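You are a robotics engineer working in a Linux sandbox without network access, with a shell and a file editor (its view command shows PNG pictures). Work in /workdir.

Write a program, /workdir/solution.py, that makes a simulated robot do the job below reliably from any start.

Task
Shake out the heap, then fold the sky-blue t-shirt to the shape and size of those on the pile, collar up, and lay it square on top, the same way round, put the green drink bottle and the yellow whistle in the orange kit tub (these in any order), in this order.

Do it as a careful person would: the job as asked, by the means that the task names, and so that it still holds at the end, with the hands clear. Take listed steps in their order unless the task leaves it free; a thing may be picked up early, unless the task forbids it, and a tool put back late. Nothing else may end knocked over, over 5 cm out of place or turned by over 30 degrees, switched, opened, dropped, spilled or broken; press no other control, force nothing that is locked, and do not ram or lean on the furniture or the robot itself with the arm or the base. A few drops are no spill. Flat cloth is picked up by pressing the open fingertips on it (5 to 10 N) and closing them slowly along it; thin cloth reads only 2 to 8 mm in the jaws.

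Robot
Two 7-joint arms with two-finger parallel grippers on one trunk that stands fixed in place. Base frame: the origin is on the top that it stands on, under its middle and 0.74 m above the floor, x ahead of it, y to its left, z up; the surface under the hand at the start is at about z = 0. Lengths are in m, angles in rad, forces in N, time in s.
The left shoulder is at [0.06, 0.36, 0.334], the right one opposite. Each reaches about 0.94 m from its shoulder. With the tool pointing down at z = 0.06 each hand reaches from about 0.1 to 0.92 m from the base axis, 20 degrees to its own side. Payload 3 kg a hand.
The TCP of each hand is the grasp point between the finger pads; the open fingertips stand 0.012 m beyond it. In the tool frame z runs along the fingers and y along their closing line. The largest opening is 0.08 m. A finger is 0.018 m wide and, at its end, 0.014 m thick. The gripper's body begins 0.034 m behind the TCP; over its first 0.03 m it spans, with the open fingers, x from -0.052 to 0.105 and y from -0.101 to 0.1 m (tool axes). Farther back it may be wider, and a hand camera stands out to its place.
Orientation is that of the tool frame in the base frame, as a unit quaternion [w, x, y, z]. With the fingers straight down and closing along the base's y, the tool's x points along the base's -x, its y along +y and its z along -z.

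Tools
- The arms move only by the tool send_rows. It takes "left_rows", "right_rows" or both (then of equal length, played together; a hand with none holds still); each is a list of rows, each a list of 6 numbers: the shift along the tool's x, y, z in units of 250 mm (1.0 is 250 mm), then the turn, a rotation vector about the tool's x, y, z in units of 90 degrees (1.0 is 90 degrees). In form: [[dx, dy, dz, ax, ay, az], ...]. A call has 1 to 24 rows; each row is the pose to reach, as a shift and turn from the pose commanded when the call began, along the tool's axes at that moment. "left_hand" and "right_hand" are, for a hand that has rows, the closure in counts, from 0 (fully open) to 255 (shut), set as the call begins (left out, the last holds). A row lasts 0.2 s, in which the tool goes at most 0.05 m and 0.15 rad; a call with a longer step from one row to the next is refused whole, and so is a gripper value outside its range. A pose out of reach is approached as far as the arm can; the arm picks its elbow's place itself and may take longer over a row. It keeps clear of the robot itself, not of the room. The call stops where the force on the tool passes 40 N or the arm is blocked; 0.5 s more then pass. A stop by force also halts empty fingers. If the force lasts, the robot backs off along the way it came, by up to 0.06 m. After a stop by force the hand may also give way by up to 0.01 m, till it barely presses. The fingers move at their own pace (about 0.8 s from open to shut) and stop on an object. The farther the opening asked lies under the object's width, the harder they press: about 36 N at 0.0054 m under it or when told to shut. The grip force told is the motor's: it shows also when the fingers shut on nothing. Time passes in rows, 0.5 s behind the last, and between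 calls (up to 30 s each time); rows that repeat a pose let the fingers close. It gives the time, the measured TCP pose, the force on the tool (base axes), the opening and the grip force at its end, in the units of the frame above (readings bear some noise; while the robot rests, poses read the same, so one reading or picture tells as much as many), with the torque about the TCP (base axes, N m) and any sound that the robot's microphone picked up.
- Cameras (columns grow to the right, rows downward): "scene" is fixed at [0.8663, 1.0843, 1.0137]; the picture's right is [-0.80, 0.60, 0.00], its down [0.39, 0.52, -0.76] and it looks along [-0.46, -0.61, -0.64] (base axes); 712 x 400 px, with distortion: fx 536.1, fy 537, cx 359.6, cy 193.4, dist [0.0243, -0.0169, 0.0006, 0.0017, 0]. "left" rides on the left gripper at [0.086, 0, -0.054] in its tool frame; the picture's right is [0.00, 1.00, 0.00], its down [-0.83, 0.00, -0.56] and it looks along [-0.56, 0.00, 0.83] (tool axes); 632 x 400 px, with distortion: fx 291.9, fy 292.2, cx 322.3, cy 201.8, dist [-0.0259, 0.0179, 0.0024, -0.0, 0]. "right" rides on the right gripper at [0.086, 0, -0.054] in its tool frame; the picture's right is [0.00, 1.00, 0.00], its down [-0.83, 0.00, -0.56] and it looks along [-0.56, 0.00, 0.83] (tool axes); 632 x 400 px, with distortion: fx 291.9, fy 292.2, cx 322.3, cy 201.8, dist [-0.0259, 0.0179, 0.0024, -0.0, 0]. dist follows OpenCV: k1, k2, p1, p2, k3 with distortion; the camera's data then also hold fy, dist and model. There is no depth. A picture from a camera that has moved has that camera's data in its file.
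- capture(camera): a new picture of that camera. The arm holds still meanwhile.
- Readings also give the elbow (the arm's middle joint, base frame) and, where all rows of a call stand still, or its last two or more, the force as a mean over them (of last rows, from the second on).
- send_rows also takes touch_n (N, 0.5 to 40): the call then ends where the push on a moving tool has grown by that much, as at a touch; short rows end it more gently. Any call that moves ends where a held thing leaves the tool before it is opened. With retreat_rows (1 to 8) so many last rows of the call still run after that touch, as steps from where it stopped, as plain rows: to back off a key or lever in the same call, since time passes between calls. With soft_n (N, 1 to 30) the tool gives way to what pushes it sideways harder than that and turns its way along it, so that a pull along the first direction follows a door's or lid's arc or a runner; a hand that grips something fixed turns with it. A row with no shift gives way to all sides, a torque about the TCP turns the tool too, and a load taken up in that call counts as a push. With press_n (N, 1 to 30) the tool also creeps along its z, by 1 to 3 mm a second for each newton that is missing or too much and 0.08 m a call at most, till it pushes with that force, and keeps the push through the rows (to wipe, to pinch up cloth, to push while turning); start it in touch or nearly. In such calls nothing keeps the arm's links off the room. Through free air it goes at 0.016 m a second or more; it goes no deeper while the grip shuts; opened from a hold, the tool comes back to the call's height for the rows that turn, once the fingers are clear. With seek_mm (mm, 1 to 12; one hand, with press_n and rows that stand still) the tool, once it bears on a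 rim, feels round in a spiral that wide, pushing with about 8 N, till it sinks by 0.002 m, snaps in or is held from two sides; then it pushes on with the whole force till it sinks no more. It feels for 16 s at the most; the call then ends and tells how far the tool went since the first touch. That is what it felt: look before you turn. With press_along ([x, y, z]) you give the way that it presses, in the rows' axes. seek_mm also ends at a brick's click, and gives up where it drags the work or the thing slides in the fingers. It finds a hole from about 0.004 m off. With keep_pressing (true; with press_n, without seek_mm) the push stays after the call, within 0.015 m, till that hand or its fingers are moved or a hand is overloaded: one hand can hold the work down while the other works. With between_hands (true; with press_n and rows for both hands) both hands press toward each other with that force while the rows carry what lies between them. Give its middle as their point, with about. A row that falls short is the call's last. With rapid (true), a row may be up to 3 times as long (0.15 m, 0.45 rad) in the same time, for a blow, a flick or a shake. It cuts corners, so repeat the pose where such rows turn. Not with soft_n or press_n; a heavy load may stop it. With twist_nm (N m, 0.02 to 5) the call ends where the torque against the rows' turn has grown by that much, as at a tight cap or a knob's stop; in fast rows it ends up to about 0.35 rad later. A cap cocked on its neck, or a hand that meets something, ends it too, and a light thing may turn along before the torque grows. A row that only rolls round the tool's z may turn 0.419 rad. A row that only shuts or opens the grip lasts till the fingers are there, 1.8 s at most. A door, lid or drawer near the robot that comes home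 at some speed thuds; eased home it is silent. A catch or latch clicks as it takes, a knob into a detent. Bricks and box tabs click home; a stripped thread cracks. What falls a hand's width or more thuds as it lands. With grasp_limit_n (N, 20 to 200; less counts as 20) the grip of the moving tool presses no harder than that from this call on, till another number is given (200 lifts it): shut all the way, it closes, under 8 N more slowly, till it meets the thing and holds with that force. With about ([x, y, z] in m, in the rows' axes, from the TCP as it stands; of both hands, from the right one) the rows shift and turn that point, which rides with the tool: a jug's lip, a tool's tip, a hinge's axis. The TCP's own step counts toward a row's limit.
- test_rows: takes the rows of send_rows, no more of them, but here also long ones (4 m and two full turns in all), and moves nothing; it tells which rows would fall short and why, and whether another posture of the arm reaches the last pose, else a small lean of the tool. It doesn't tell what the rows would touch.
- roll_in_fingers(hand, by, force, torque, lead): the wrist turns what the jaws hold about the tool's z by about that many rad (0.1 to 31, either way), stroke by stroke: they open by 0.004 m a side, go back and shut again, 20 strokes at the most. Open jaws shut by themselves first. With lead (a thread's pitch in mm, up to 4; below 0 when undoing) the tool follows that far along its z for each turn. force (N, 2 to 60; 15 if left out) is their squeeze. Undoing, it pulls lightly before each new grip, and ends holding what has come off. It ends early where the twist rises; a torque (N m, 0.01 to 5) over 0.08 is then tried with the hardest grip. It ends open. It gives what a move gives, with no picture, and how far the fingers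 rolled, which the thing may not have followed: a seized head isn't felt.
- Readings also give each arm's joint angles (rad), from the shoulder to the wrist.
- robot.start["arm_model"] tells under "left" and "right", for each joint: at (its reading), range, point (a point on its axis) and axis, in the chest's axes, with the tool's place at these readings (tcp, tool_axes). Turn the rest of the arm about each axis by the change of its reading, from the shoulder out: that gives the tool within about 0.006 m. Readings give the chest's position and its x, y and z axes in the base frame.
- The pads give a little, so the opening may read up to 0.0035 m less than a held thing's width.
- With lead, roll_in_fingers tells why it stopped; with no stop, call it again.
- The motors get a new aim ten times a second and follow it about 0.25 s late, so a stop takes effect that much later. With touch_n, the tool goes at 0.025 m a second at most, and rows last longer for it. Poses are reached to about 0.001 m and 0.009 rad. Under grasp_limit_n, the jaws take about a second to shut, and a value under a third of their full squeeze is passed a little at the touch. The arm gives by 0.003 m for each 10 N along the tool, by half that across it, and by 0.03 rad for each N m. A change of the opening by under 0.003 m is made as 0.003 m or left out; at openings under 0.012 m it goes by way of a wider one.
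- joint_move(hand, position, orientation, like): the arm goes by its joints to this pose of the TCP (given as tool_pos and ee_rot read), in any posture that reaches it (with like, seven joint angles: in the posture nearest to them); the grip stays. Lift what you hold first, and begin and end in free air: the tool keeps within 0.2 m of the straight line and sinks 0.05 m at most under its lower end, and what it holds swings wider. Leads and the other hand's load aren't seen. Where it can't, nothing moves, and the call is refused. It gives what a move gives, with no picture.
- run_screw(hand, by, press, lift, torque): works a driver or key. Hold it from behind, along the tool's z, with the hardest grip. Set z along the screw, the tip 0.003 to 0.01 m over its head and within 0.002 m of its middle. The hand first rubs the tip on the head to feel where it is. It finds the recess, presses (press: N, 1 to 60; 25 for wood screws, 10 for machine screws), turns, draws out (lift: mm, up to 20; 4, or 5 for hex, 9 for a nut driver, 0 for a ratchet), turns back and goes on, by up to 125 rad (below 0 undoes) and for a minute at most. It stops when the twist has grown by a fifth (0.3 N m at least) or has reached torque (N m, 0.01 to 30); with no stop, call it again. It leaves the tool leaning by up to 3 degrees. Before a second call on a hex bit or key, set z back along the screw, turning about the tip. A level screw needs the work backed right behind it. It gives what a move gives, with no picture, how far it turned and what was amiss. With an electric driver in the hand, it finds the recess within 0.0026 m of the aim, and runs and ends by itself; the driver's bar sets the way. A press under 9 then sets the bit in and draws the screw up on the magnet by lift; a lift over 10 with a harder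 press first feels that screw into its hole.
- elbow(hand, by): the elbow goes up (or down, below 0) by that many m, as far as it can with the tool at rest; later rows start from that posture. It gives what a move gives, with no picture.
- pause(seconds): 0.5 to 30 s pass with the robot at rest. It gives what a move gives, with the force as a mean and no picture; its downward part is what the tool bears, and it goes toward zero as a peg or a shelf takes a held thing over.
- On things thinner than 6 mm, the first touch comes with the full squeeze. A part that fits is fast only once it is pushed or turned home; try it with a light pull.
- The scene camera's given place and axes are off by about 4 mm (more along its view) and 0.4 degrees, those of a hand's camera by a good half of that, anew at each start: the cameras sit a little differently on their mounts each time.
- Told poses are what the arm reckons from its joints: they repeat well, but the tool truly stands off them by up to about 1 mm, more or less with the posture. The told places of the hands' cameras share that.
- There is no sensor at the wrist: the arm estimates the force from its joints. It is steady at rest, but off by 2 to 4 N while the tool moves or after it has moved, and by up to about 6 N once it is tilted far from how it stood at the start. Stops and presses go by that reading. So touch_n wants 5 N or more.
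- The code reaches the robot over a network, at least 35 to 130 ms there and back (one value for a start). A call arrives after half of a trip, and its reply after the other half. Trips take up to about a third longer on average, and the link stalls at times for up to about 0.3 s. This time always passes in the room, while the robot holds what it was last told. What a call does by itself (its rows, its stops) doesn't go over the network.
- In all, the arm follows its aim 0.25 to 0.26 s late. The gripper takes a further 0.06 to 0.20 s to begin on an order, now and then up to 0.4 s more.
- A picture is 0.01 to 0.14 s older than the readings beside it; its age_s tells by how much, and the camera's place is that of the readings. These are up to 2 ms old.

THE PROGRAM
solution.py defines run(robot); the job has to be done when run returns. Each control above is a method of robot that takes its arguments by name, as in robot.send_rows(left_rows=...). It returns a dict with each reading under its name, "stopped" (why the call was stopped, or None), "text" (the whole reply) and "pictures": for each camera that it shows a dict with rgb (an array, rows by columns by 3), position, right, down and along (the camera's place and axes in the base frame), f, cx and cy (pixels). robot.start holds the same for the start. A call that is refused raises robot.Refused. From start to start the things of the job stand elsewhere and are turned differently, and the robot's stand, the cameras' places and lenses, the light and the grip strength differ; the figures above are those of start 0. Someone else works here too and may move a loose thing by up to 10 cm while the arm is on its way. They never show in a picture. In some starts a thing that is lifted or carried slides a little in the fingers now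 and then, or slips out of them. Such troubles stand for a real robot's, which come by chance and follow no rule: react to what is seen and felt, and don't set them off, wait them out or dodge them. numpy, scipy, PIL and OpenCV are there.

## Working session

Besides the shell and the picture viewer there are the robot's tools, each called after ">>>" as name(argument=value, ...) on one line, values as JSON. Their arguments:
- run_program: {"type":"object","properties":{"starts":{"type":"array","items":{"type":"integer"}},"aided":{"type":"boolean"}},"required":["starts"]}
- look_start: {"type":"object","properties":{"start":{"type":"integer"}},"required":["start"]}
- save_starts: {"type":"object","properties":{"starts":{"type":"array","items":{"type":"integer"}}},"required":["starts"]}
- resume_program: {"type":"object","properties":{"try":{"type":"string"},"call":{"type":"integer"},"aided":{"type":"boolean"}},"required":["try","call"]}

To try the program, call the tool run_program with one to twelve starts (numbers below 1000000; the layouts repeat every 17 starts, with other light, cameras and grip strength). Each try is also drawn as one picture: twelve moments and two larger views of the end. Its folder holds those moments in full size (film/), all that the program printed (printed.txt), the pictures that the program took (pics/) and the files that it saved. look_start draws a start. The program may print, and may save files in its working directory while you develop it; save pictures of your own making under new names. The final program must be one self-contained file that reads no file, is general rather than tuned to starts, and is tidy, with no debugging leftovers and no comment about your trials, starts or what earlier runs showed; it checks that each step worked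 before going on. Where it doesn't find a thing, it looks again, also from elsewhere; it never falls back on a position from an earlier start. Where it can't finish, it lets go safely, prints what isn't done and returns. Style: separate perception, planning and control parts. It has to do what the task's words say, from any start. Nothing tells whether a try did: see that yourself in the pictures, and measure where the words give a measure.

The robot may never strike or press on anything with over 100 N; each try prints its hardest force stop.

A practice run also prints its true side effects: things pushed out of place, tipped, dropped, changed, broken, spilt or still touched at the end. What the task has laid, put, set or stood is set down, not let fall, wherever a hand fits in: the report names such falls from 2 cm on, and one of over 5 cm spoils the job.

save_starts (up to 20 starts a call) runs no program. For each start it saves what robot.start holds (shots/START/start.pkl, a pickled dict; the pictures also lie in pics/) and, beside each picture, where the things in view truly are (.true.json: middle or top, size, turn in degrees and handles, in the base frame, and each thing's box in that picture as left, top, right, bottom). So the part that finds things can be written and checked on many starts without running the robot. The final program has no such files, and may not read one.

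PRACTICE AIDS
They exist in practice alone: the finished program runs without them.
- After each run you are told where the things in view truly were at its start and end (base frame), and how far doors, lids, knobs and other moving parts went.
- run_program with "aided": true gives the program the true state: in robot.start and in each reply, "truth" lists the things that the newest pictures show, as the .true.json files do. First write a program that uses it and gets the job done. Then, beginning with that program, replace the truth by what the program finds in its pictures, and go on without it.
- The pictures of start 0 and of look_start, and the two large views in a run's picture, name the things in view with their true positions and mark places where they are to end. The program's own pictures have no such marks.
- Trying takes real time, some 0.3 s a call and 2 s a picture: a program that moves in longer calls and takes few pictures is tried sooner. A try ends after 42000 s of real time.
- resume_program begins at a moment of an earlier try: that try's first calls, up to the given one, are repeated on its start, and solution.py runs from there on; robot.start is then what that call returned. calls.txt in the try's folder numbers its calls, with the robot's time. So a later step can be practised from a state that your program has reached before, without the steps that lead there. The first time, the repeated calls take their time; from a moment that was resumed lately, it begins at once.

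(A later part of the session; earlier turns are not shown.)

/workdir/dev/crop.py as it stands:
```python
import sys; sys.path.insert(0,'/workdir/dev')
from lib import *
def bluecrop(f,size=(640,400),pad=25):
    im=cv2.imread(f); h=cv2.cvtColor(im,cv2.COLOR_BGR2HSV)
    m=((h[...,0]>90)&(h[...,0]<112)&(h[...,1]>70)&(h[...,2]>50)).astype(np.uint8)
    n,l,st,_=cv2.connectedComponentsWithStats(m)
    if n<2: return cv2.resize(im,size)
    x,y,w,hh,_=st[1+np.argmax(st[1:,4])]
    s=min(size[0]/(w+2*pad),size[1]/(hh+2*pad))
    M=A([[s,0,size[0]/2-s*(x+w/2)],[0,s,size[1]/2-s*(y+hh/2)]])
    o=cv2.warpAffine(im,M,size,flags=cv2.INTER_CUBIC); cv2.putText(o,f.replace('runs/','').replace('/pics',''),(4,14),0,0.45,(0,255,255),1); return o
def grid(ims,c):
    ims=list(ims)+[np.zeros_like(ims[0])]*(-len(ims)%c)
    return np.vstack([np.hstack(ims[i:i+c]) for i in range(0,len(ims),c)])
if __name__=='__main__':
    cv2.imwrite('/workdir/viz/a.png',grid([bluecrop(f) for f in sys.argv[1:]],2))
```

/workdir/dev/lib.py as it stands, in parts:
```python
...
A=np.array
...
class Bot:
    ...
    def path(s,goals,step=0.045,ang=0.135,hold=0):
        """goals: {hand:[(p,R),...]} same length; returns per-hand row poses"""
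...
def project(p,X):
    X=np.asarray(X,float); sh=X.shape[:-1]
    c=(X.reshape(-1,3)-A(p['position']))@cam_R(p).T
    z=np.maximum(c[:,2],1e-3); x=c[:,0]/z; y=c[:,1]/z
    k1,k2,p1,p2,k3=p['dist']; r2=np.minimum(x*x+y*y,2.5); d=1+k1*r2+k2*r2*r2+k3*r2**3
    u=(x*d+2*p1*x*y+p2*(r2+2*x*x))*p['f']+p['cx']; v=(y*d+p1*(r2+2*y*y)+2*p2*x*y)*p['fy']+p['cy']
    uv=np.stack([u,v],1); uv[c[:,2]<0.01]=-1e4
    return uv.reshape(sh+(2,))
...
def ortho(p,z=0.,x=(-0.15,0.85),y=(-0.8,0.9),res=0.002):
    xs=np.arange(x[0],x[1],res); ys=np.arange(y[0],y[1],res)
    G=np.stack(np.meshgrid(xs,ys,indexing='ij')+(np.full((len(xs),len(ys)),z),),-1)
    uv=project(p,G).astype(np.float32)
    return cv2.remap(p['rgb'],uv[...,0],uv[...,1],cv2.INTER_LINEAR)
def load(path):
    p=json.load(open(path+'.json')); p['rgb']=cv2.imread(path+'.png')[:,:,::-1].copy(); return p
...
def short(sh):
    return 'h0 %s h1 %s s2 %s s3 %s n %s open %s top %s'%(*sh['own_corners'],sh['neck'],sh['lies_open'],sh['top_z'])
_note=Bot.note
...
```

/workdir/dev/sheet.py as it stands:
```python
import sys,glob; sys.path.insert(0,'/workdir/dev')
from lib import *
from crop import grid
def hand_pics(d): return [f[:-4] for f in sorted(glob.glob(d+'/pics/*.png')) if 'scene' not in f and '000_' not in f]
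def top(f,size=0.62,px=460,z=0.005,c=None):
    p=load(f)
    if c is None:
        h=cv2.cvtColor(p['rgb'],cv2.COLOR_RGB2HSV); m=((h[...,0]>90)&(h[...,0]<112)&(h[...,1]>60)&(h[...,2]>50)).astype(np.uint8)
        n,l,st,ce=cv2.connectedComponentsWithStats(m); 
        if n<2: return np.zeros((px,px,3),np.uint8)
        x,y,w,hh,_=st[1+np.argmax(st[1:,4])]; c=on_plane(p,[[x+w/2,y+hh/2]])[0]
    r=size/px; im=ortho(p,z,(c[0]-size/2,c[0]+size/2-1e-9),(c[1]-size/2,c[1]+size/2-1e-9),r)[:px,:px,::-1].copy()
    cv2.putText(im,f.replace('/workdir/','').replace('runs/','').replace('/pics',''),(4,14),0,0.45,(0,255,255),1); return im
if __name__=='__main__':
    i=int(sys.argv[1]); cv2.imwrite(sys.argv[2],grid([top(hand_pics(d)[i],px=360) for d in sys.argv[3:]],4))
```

```bash
cd /workdir; python3 dev/kin.py; python3 - <<'E'
import sys; sys.path.insert(0,'dev')
from lib import *
import glob
ims=[]
for f,box in (('shots/2/pics/000_scene.png',None),('shots/7/pics/000_scene.png',None),('runs/005_start2/pics/020_scene.png',None),('runs/005_start7/pics/009_scene.png',None)):
    ims.append(cv2.imread(f))
cv2.imwrite('viz/a.png',np.vstack([np.hstack(ims[:2]),np.hstack(ims[2:])]))
E
ls runs/005_start7/pics | head -30; cat runs/005_start7/pics/003_right.json
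```

```text
-0.6 z0.01:0.09-0.67 z0.07:0.17-0.67 z0.15:0.12-0.67 z0.30:0.06-0.65 z0.45:0.06-0.59 z0.55:0.06-0.53 z0.65:-----
-0.3 z0.01:0.16-0.73 z0.07:0.19-0.74 z0.15:0.19-0.74 z0.30:0.09-0.71 z0.45:0.06-0.66 z0.55:0.06-0.59 z0.65:0.06-0.50
0 z0.01:0.21-0.80 z0.07:0.29-0.80 z0.15:0.26-0.80 z0.30:0.17-0.78 z0.45:0.06-0.73 z0.55:0.06-0.67 z0.65:0.06-0.58
0.3 z0.01:0.33-0.85 z0.07:0.31-0.86 z0.15:0.31-0.86 z0.30:0.26-0.85 z0.45:0.12-0.80 z0.55:0.06-0.75 z0.65:0.06-0.67
0.6 z0.01:----- z0.07:0.50-0.89 z0.15:0.40-0.90 z0.30:0.34-0.90 z0.45:0.20-0.87 z0.55:0.06-0.82 z0.65:0.06-0.76
0.9 z0.01:----- z0.07:----- z0.15:----- z0.30:0.38-0.93 z0.45:0.28-0.91 z0.55:0.20-0.88 z0.65:0.06-0.83
000_left.json
000_left.png
000_right.json
000_right.png
000_scene.json
000_scene.png
002_left.json
002_left.png
003_right.json
003_right.png
004_scene.json
004_scene.png
009_scene.json
009_scene.png
014_left.json
014_left.png
015_scene.json
015_scene.png
020_scene.json
020_scene.png
025_right.json
025_right.png
026_scene.json
026_scene.png
{"position": [0.33, -0.3003, 0.6193], "right": [0.0009, 1.0, -0.0016], "down": [0.9845, -0.0007, 0.1753], "along": [0.1753, -0.0018, -0.9845], "f": 291.9, "cx": 322.3, "cy": 201.8, "fy": 292.2, "dist": [-0.0259, 0.0179, 0.0024, -0.0, 0], "model": "radial", "age_s": 0.102}
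```

View /workdir/viz/a.png

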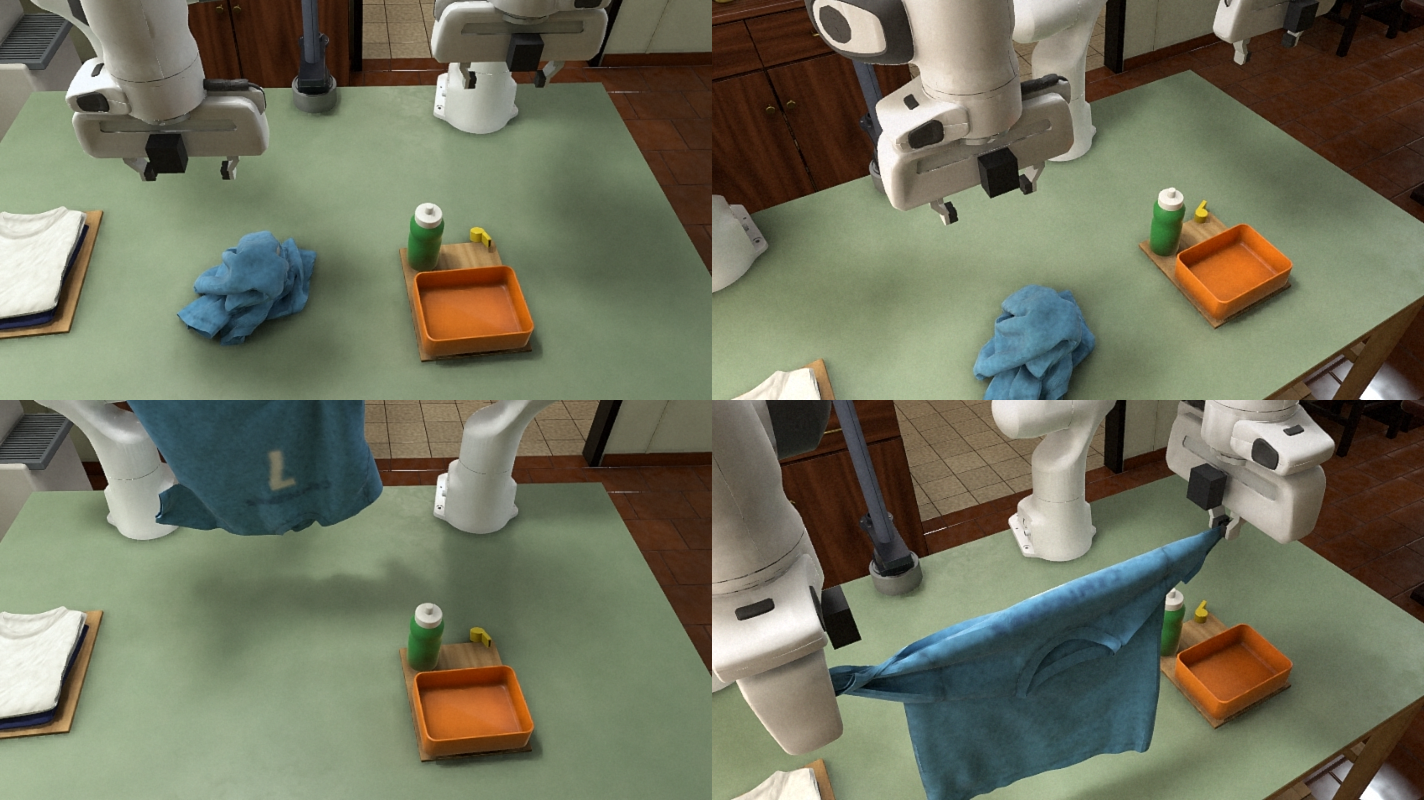

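```bash
cd /workdir; python3 - <<'E'
import cv2,numpy as np
fs=['runs/005_start3/pics/009_scene.png','runs/005_start5/pics/009_scene.png','runs/005_start5/film/04_15s.png','runs/005_start2/film/04_15s.png']
import glob
fs=['runs/005_start3/pics/009_scene.png','runs/005_start5/pics/009_scene.png',sorted(glob.glob('runs/005_start5/film/*'))[4],sorted(glob.glob('runs/005_start2/film/*'))[4]]
ims=[cv2.resize(cv2.imread(f),(712,400)) for f in fs]
cv2.imwrite('viz/a.png',np.vstack([np.hstack(ims[:2]),np.hstack(ims[2:])]))
E
```

```text
(no output)
```

View /workdir/viz/a.png

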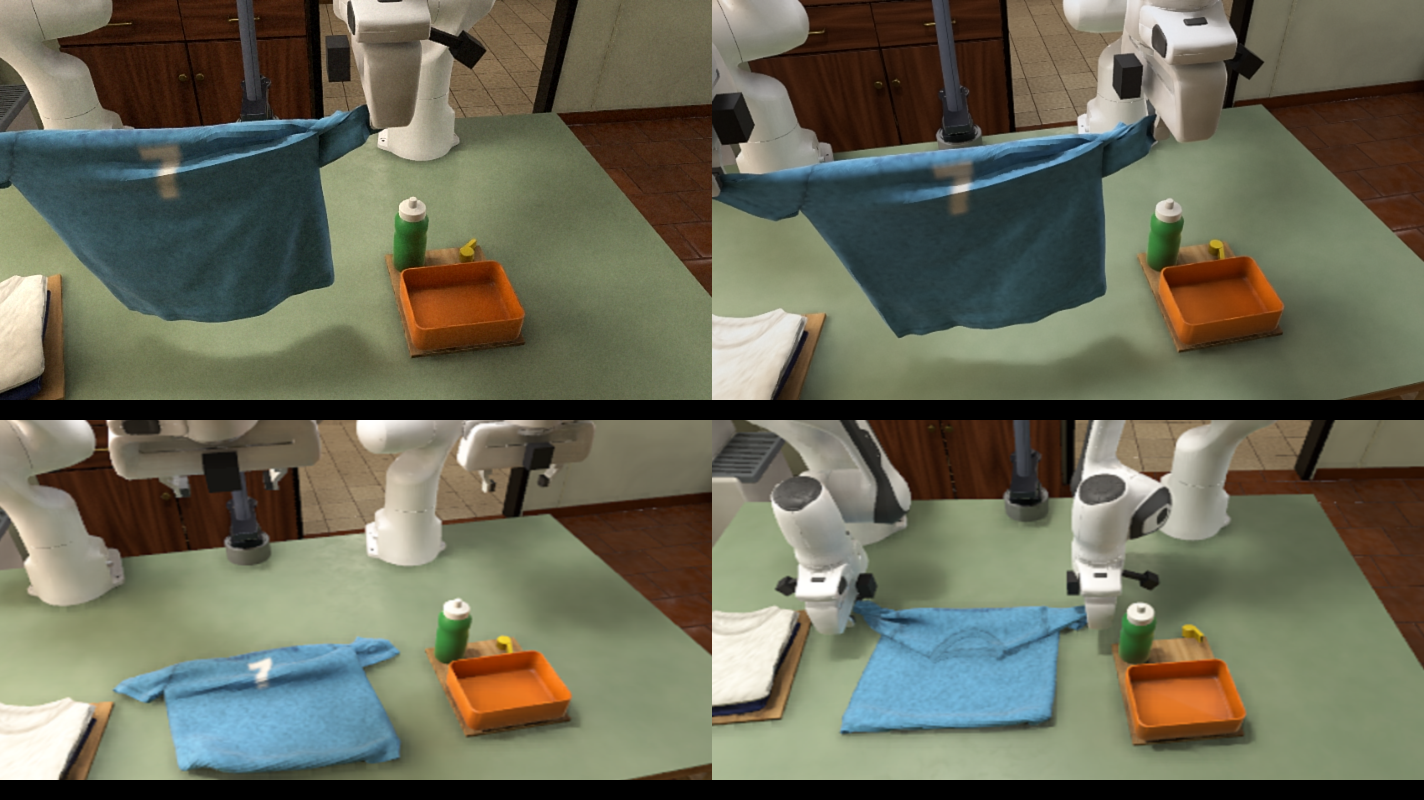

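```bash
cd /workdir; cat > dev/colstat.py <<'E'
import sys,glob; sys.path.insert(0,'/workdir/dev')
from lib import *
def truth(k):
    T={}
    for f in glob.glob(f'shots/{k}/pics/*.true.json'):
        for t in json.load(open(f))['things']: T[t['name']]=t
    return T
def col(p,X,r=2):
    u,v=np.round(project(p,A([X]))[0]).astype(int)
    if not(r<u<630-r and r<v<398-r): return None
    return np.median(p['rgb'][v-r:v+r+1,u-r:u+r+1].reshape(-1,3),0)
for d in sorted(glob.glob('runs/005_*'),key=lambda s:int(s.split('start')[1])):
    k=int(d.split('start')[1]); T=truth(k)
    for f in ('002_left','003_right'):
        p=load(d+'/pics/'+f); im=p['rgb'].astype(float)
        G=A([[x,y,0] for x in np.arange(0.2,0.65,0.02) for y in np.arange(-0.2,0.2,0.02)+p['position'][1]*0.6]); uv=project(p,G).astype(int)
        t=np.median(im[uv[:,1],uv[:,0]],0); s=f'{k:2d} {f[4]} table {t.astype(int)}'
        for n,a,dz in (('sky-blue t-shirt','sh',0.03),('folded white t-shirt','wh',0.01),('orange kit tub','tub',-0.02),('green drink bottle','bot',-0.03),('yellow whistle','whi',0),('football kit board','kb',0)):
            if n in T:
                X=A(T[n]['centre'])+[0,0,dz]
                if a=='kb': X=X+[-0.06,0.0,0]
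                c=col(p,X,1 if a=='whi' else 3)
                if c is not None: s+=f' {a} {c.astype(int)}'
        print(s)
E
python3 dev/colstat.py; python3 - <<'E'
import cv2,numpy as np
fs=['runs/005_start5/pics/002_left.png','runs/005_start7/pics/003_right.png','runs/005_start15/pics/002_left.png','runs/005_start15/pics/003_right.png']
ims=[cv2.imread(f) for f in fs]
cv2.imwrite('/workdir/viz/a.png',np.vstack([np.hstack(ims[:2]),np.hstack(ims[2:])]))
E
```

```text
 0 l table [122 131 100] sh [ 92 146 176] wh [222 214 198] bot [ 53 107  49] whi [218 183  55]
 0 r table [156 169 133] bot [ 53 115  51] whi [252 228  98]
 2 l table [178 181 149] sh [115 177 214] tub [247 132  42] bot [157 173 146] whi [186 148  98] kb [151 114  74]
 2 r table [152 166 137] sh [102 152 181] tub [254 129  21] bot [ 72 156  72] whi [168 125  18] kb [ 69 147  69]
 3 l table [145 152 124] sh [ 80 133 161] tub [196 104  30] bot [187 189 178] whi [190 170  57] kb [103  78  49]
 3 r table [139 144 113] sh [109 159 184] tub [199  90  11] bot [ 57 124  53] kb [ 59 127  54]
 5 l table [147 169 148] sh [ 86 153 197] tub [200 116  36] bot [211 230 235] whi [188 179  63] kb [120  99  66]
 5 r table [159 167 139] sh [114 169 205]
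 6 l table [165 164 131] sh [115 177 208] tub [232 117  33] bot [ 52 105  51] whi [237 201  73] kb [195 153 100]
 6 r table [146 162 138] sh [100 154 192] tub [226 110  21] bot [ 66 149  73] whi [153 126  25] kb [ 79 165  86]
 7 l table [160 178 155] sh [117 187 229] tub [226 119  35] bot [253 255 251] whi [227 202  60] kb [126  98  64]
 7 r table [121 138 117] sh [ 64 108 137]
 8 l table [161 155 120] sh [113 166 189] tub [229 115  33] bot [69 99 55] whi [139 103  64] kb [145 105  63]
 8 r table [124 139 118] sh [ 72 117 144] tub [197  98  15] bot [ 51 121  55] kb [ 49 116  53]
10 l table [150 154 122] tub [220 113  40] bot [59 95 57] whi [127 108  16] kb [113  86  55]
10 r table [125 139 110] sh [ 91 147 179] wh [220 218 207] tub [211 102  19] bot [ 51 121  58] kb [ 52 114  53]
11 l table [154 156 122] tub [208 106  32] bot [54 99 49] whi [180 148  52] kb [198 156 104]
11 r table [154 161 127] sh [110 166 199] wh [212 197 175] bot [ 66 145  64]
13 l table [159 162 133] sh [113 177 215] tub [222 115  37] bot [242 240 231] whi [217 187  61] kb [82 60 34]
13 r table [135 156 137] sh [ 80 137 178] wh [198 200 195] tub [213 109  24] bot [ 59 140  70] whi [103 175 115] kb [ 57 135  67]
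15 l table [163 164 118] sh [113 167 189] bot [ 64 133  54] whi [157 120  26]
15 r table [148 157 124] bot [ 53 109  49] whi [159 133  52]
16 l table [183 188 155] sh [102 164 197] tub [243 135  46] bot [172 187 158] whi [127  98  22] kb [121  91  57]
16 r table [168 186 153] sh [133 203 241] tub [252 132  32] bot [ 73 161  75] whi [254 254 239] kb [ 71 157  73]
```

View /workdir/viz/a.png

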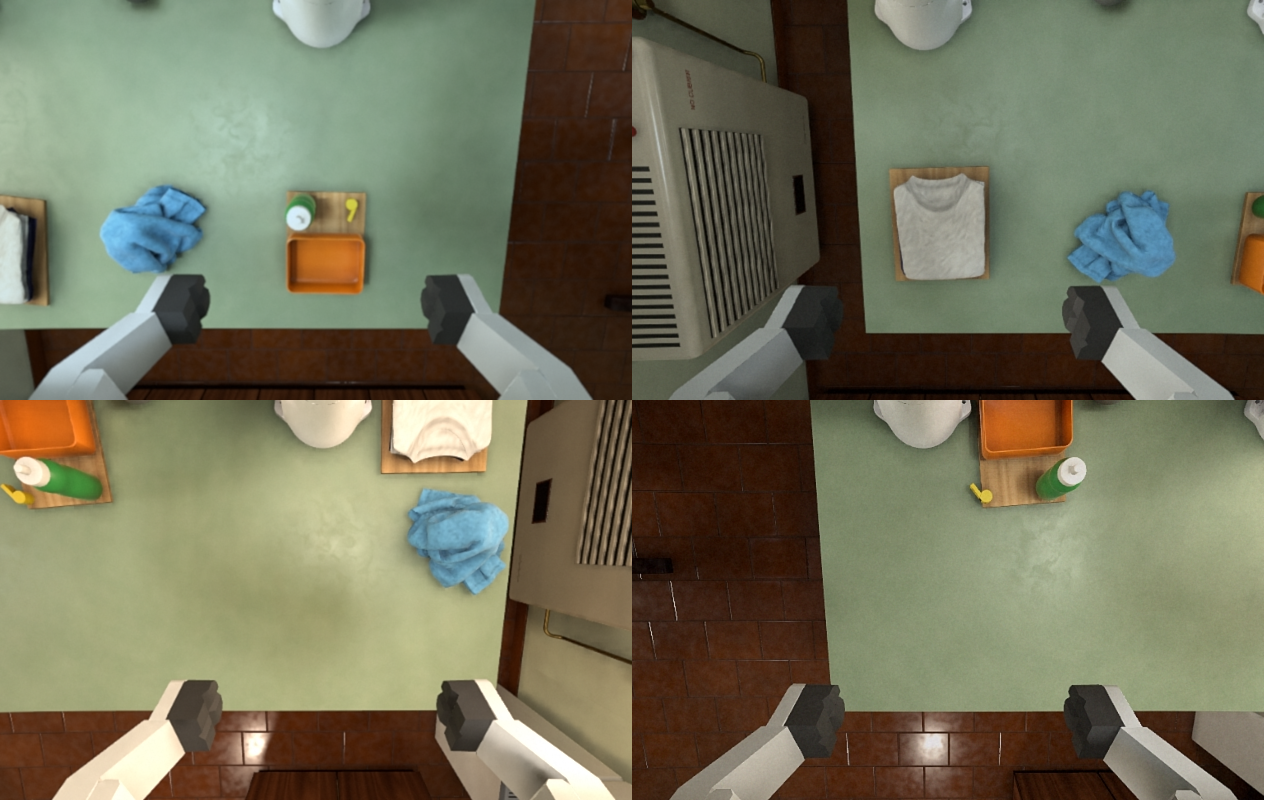

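```bash
cd /workdir; for d in runs/002_start2 runs/003_start16 runs/004_start16 runs/005_start0 runs/005_start15 runs/005_start11; do echo $d $(ls $d/pics | grep png | tr '\n' ' '); done; cat > dev/heapview.py <<'E'
import sys,glob; sys.path.insert(0,'/workdir/dev')
from lib import *
from crop import grid
def truth(k):
    T={}
    for f in glob.glob(f'shots/{k}/pics/*.true.json'):
        for t in json.load(open(f))['things']: T[t['name']]=t
    return T
ims=[]
for k,f in ((2,'005_start2/pics/003_right'),(10,'005_start10/pics/003_right'),(11,'005_start11/pics/003_right'),(15,'005_start15/pics/002_left'),(0,'005_start0/pics/002_left'),(7,'005_start7/pics/002_left')):
    sh=truth(k)['sky-blue t-shirt']; c=sh['centre']; p=load('runs/'+f); r=0.0007
    im=ortho(p,0.004,(c[0]-.16,c[0]+.16),(c[1]-.16,c[1]+.16),r)[:457,:457,::-1].copy()
    for i,q in enumerate(sh['own_corners']+[sh['neck']]):
        uv=(int((q[1]-c[1]+.16)/r),int((q[0]-c[0]+.16)/r)); cv2.circle(im,uv,4,(0,0,255),-1); cv2.putText(im,'hhssn'[i]+str(i),uv,0,0.5,(0,255,255),1)
    cv2.putText(im,f,(4,14),0,0.45,(0,255,255),1); ims.append(im)
cv2.imwrite('viz/a.png',grid(ims,3))
E
python3 dev/heapview.py; python3 - <<'E'
import sys; sys.path.insert(0,'/workdir/dev')
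from sheet import *
cv2.imwrite('/workdir/viz/b.png',grid([top(hand_pics('/workdir/runs/005_start%d'%k)[2],px=400,size=0.5) for k in (0,11,15)],3))
E
```

```text
runs/002_start2 000_left.png 000_right.png 000_scene.png 003_left.png 004_right.png 005_scene.png
runs/003_start16 000_left.png 000_right.png 000_scene.png 006_scene.png 008_left.png 010_left.png 011_scene.png 012_right.png
runs/004_start16 000_left.png 000_right.png 000_scene.png 004_left.png 005_right.png 010_left.png 011_right.png 013_scene.png 020_scene.png 021_left.png 026_right.png 027_scene.png
runs/005_start0 000_left.png 000_right.png 000_scene.png 002_left.png 003_right.png 004_scene.png 011_left.png 012_scene.png 017_scene.png 022_left.png 023_scene.png 028_scene.png 033_left.png 034_scene.png
runs/005_start15 000_left.png 000_right.png 000_scene.png 002_left.png 003_right.png 004_scene.png 012_left.png 013_scene.png 018_scene.png 023_left.png 024_scene.png 029_scene.png 034_left.png 035_scene.png
runs/005_start11 000_left.png 000_right.png 000_scene.png 002_left.png 003_right.png 004_scene.png 011_right.png 012_scene.png 017_scene.png 022_right.png 023_scene.png 028_scene.png 033_right.png 034_scene.png
```

View /workdir/viz/a.png

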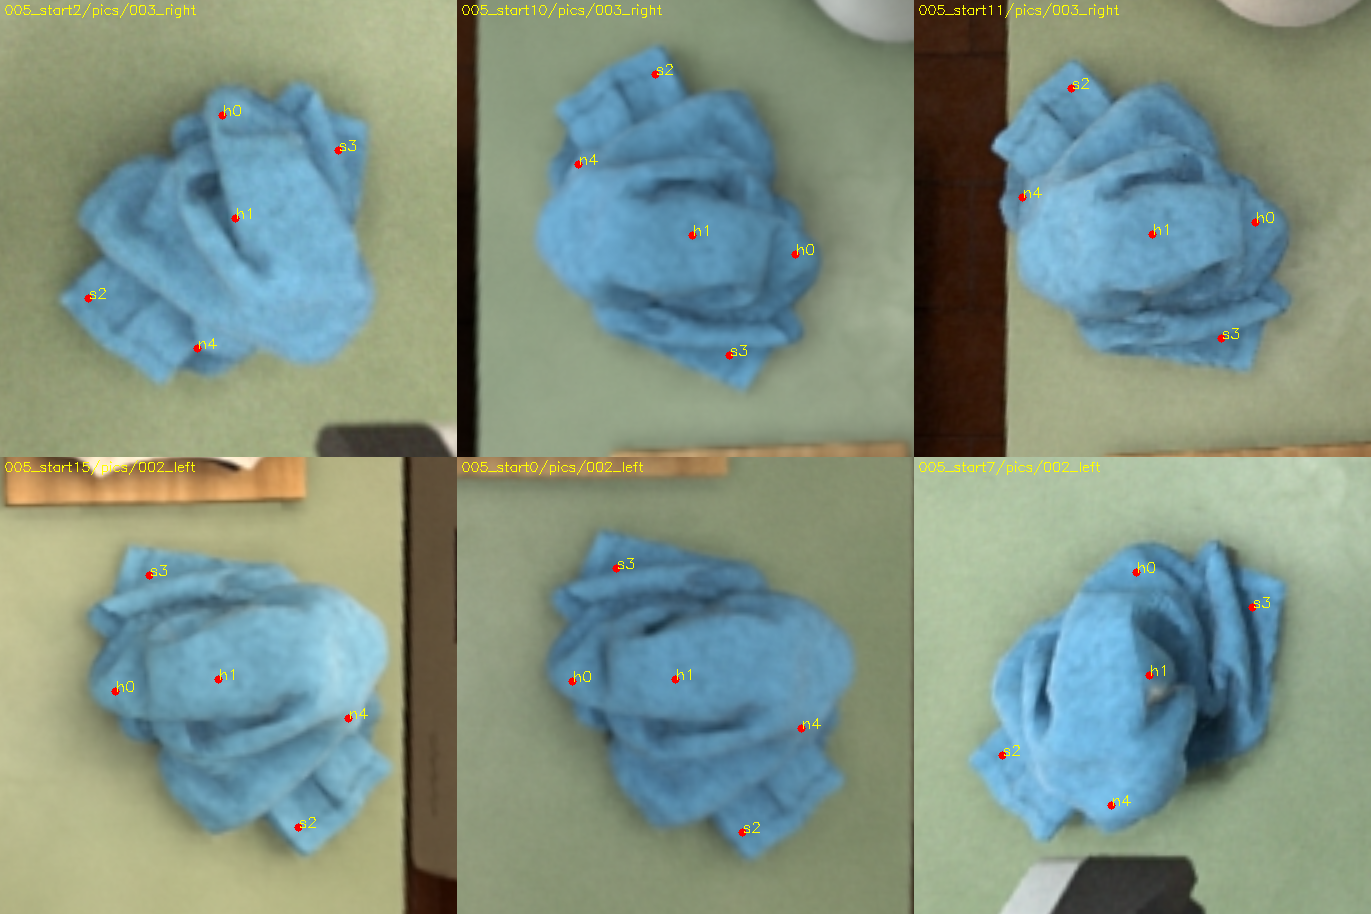

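View /workdir/viz/b.png

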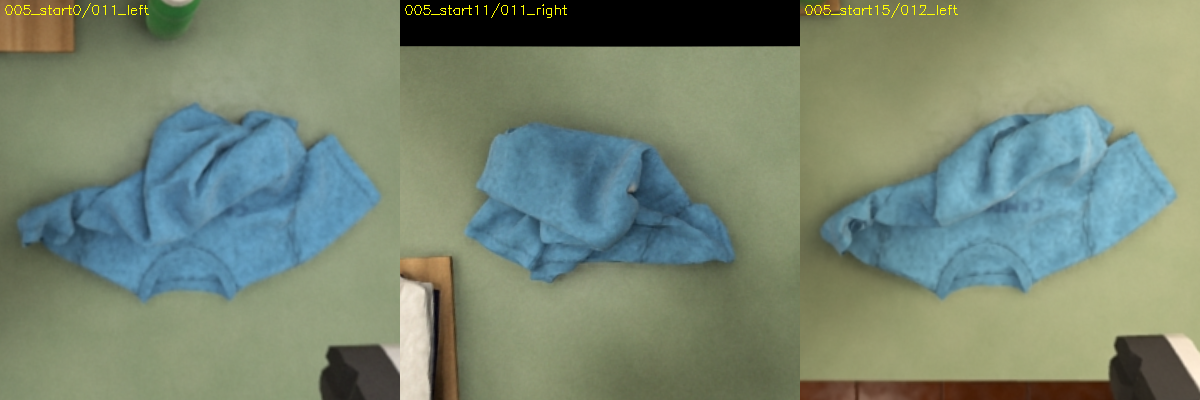

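```bash
cd /workdir; cat > dev/chroma.py <<'E'
import sys,glob; sys.path.insert(0,'/workdir/dev')
from lib import *
from crop import grid
ims=[]; H=np.zeros((600,600))
for d in sorted(glob.glob('runs/005_*'),key=lambda s:int(s.split('start')[1])):
    for f in ('002_left','003_right'):
        p=load(d+'/pics/'+f); im=cv2.GaussianBlur(p['rgb'].astype(np.float32),(0,0),1.0)+6
        L=np.log(im); a=L[...,0]-L[...,1]; b=L[...,2]-L[...,1]
        G=A([[x,y,0] for x in np.arange(0.2,0.65,0.02) for y in np.arange(-0.2,0.2,0.02)+p['position'][1]*0.6]); uv=project(p,G).astype(int)
        a-=np.median(a[uv[:,1],uv[:,0]]); b-=np.median(b[uv[:,1],uv[:,0]]); l=L[...,1]-np.median(L[uv[:,1],uv[:,0],1])
        G=np.stack(np.meshgrid(np.arange(0.16,0.62,0.002),np.arange(-0.52,0.6,0.002)),-1).reshape(-1,2); uv=project(p,np.c_[G,np.zeros(len(G))]).astype(int); uv=uv[(uv[:,0]>=0)&(uv[:,0]<632)&(uv[:,1]>=0)&(uv[:,1]<270)]
        np.add.at(H,(np.clip((300-b[uv[:,1],uv[:,0]]*200-100).astype(int),0,599),np.clip((300+a[uv[:,1],uv[:,0]]*200).astype(int),0,599)),1)
        if f[4]=='r' and d[-1] in '5728' or d.endswith('t0') and f[4]=='l':
            ims.append(np.clip(np.stack([128+b*500,128+l*250,128+a*500],-1),0,255).astype(np.uint8)[:300])
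h=cv2.applyColorMap(np.clip(np.log1p(H)*28,0,255).astype(np.uint8),cv2.COLORMAP_INFERNO)
for t in np.arange(-2,1.6,0.25):
    cv2.line(h,(int(300+t*200),0),(int(300+t*200),600),(90,90,90),1); cv2.line(h,(0,int(200-t*200)),(600,int(200-t*200)),(90,90,90),1)
    cv2.putText(h,'%.2f'%t,(int(300+t*200)-12,592),0,0.33,(255,255,255),1); cv2.putText(h,'%.2f'%t,(0,int(200-t*200)),0,0.33,(255,255,255),1)
g=grid(ims[:6],2); cv2.imwrite('viz/a.png',np.hstack([g,np.vstack([h,np.zeros((300,600,3),np.uint8)])]))
E
python3 dev/chroma.py
```

```text
(no output)
```

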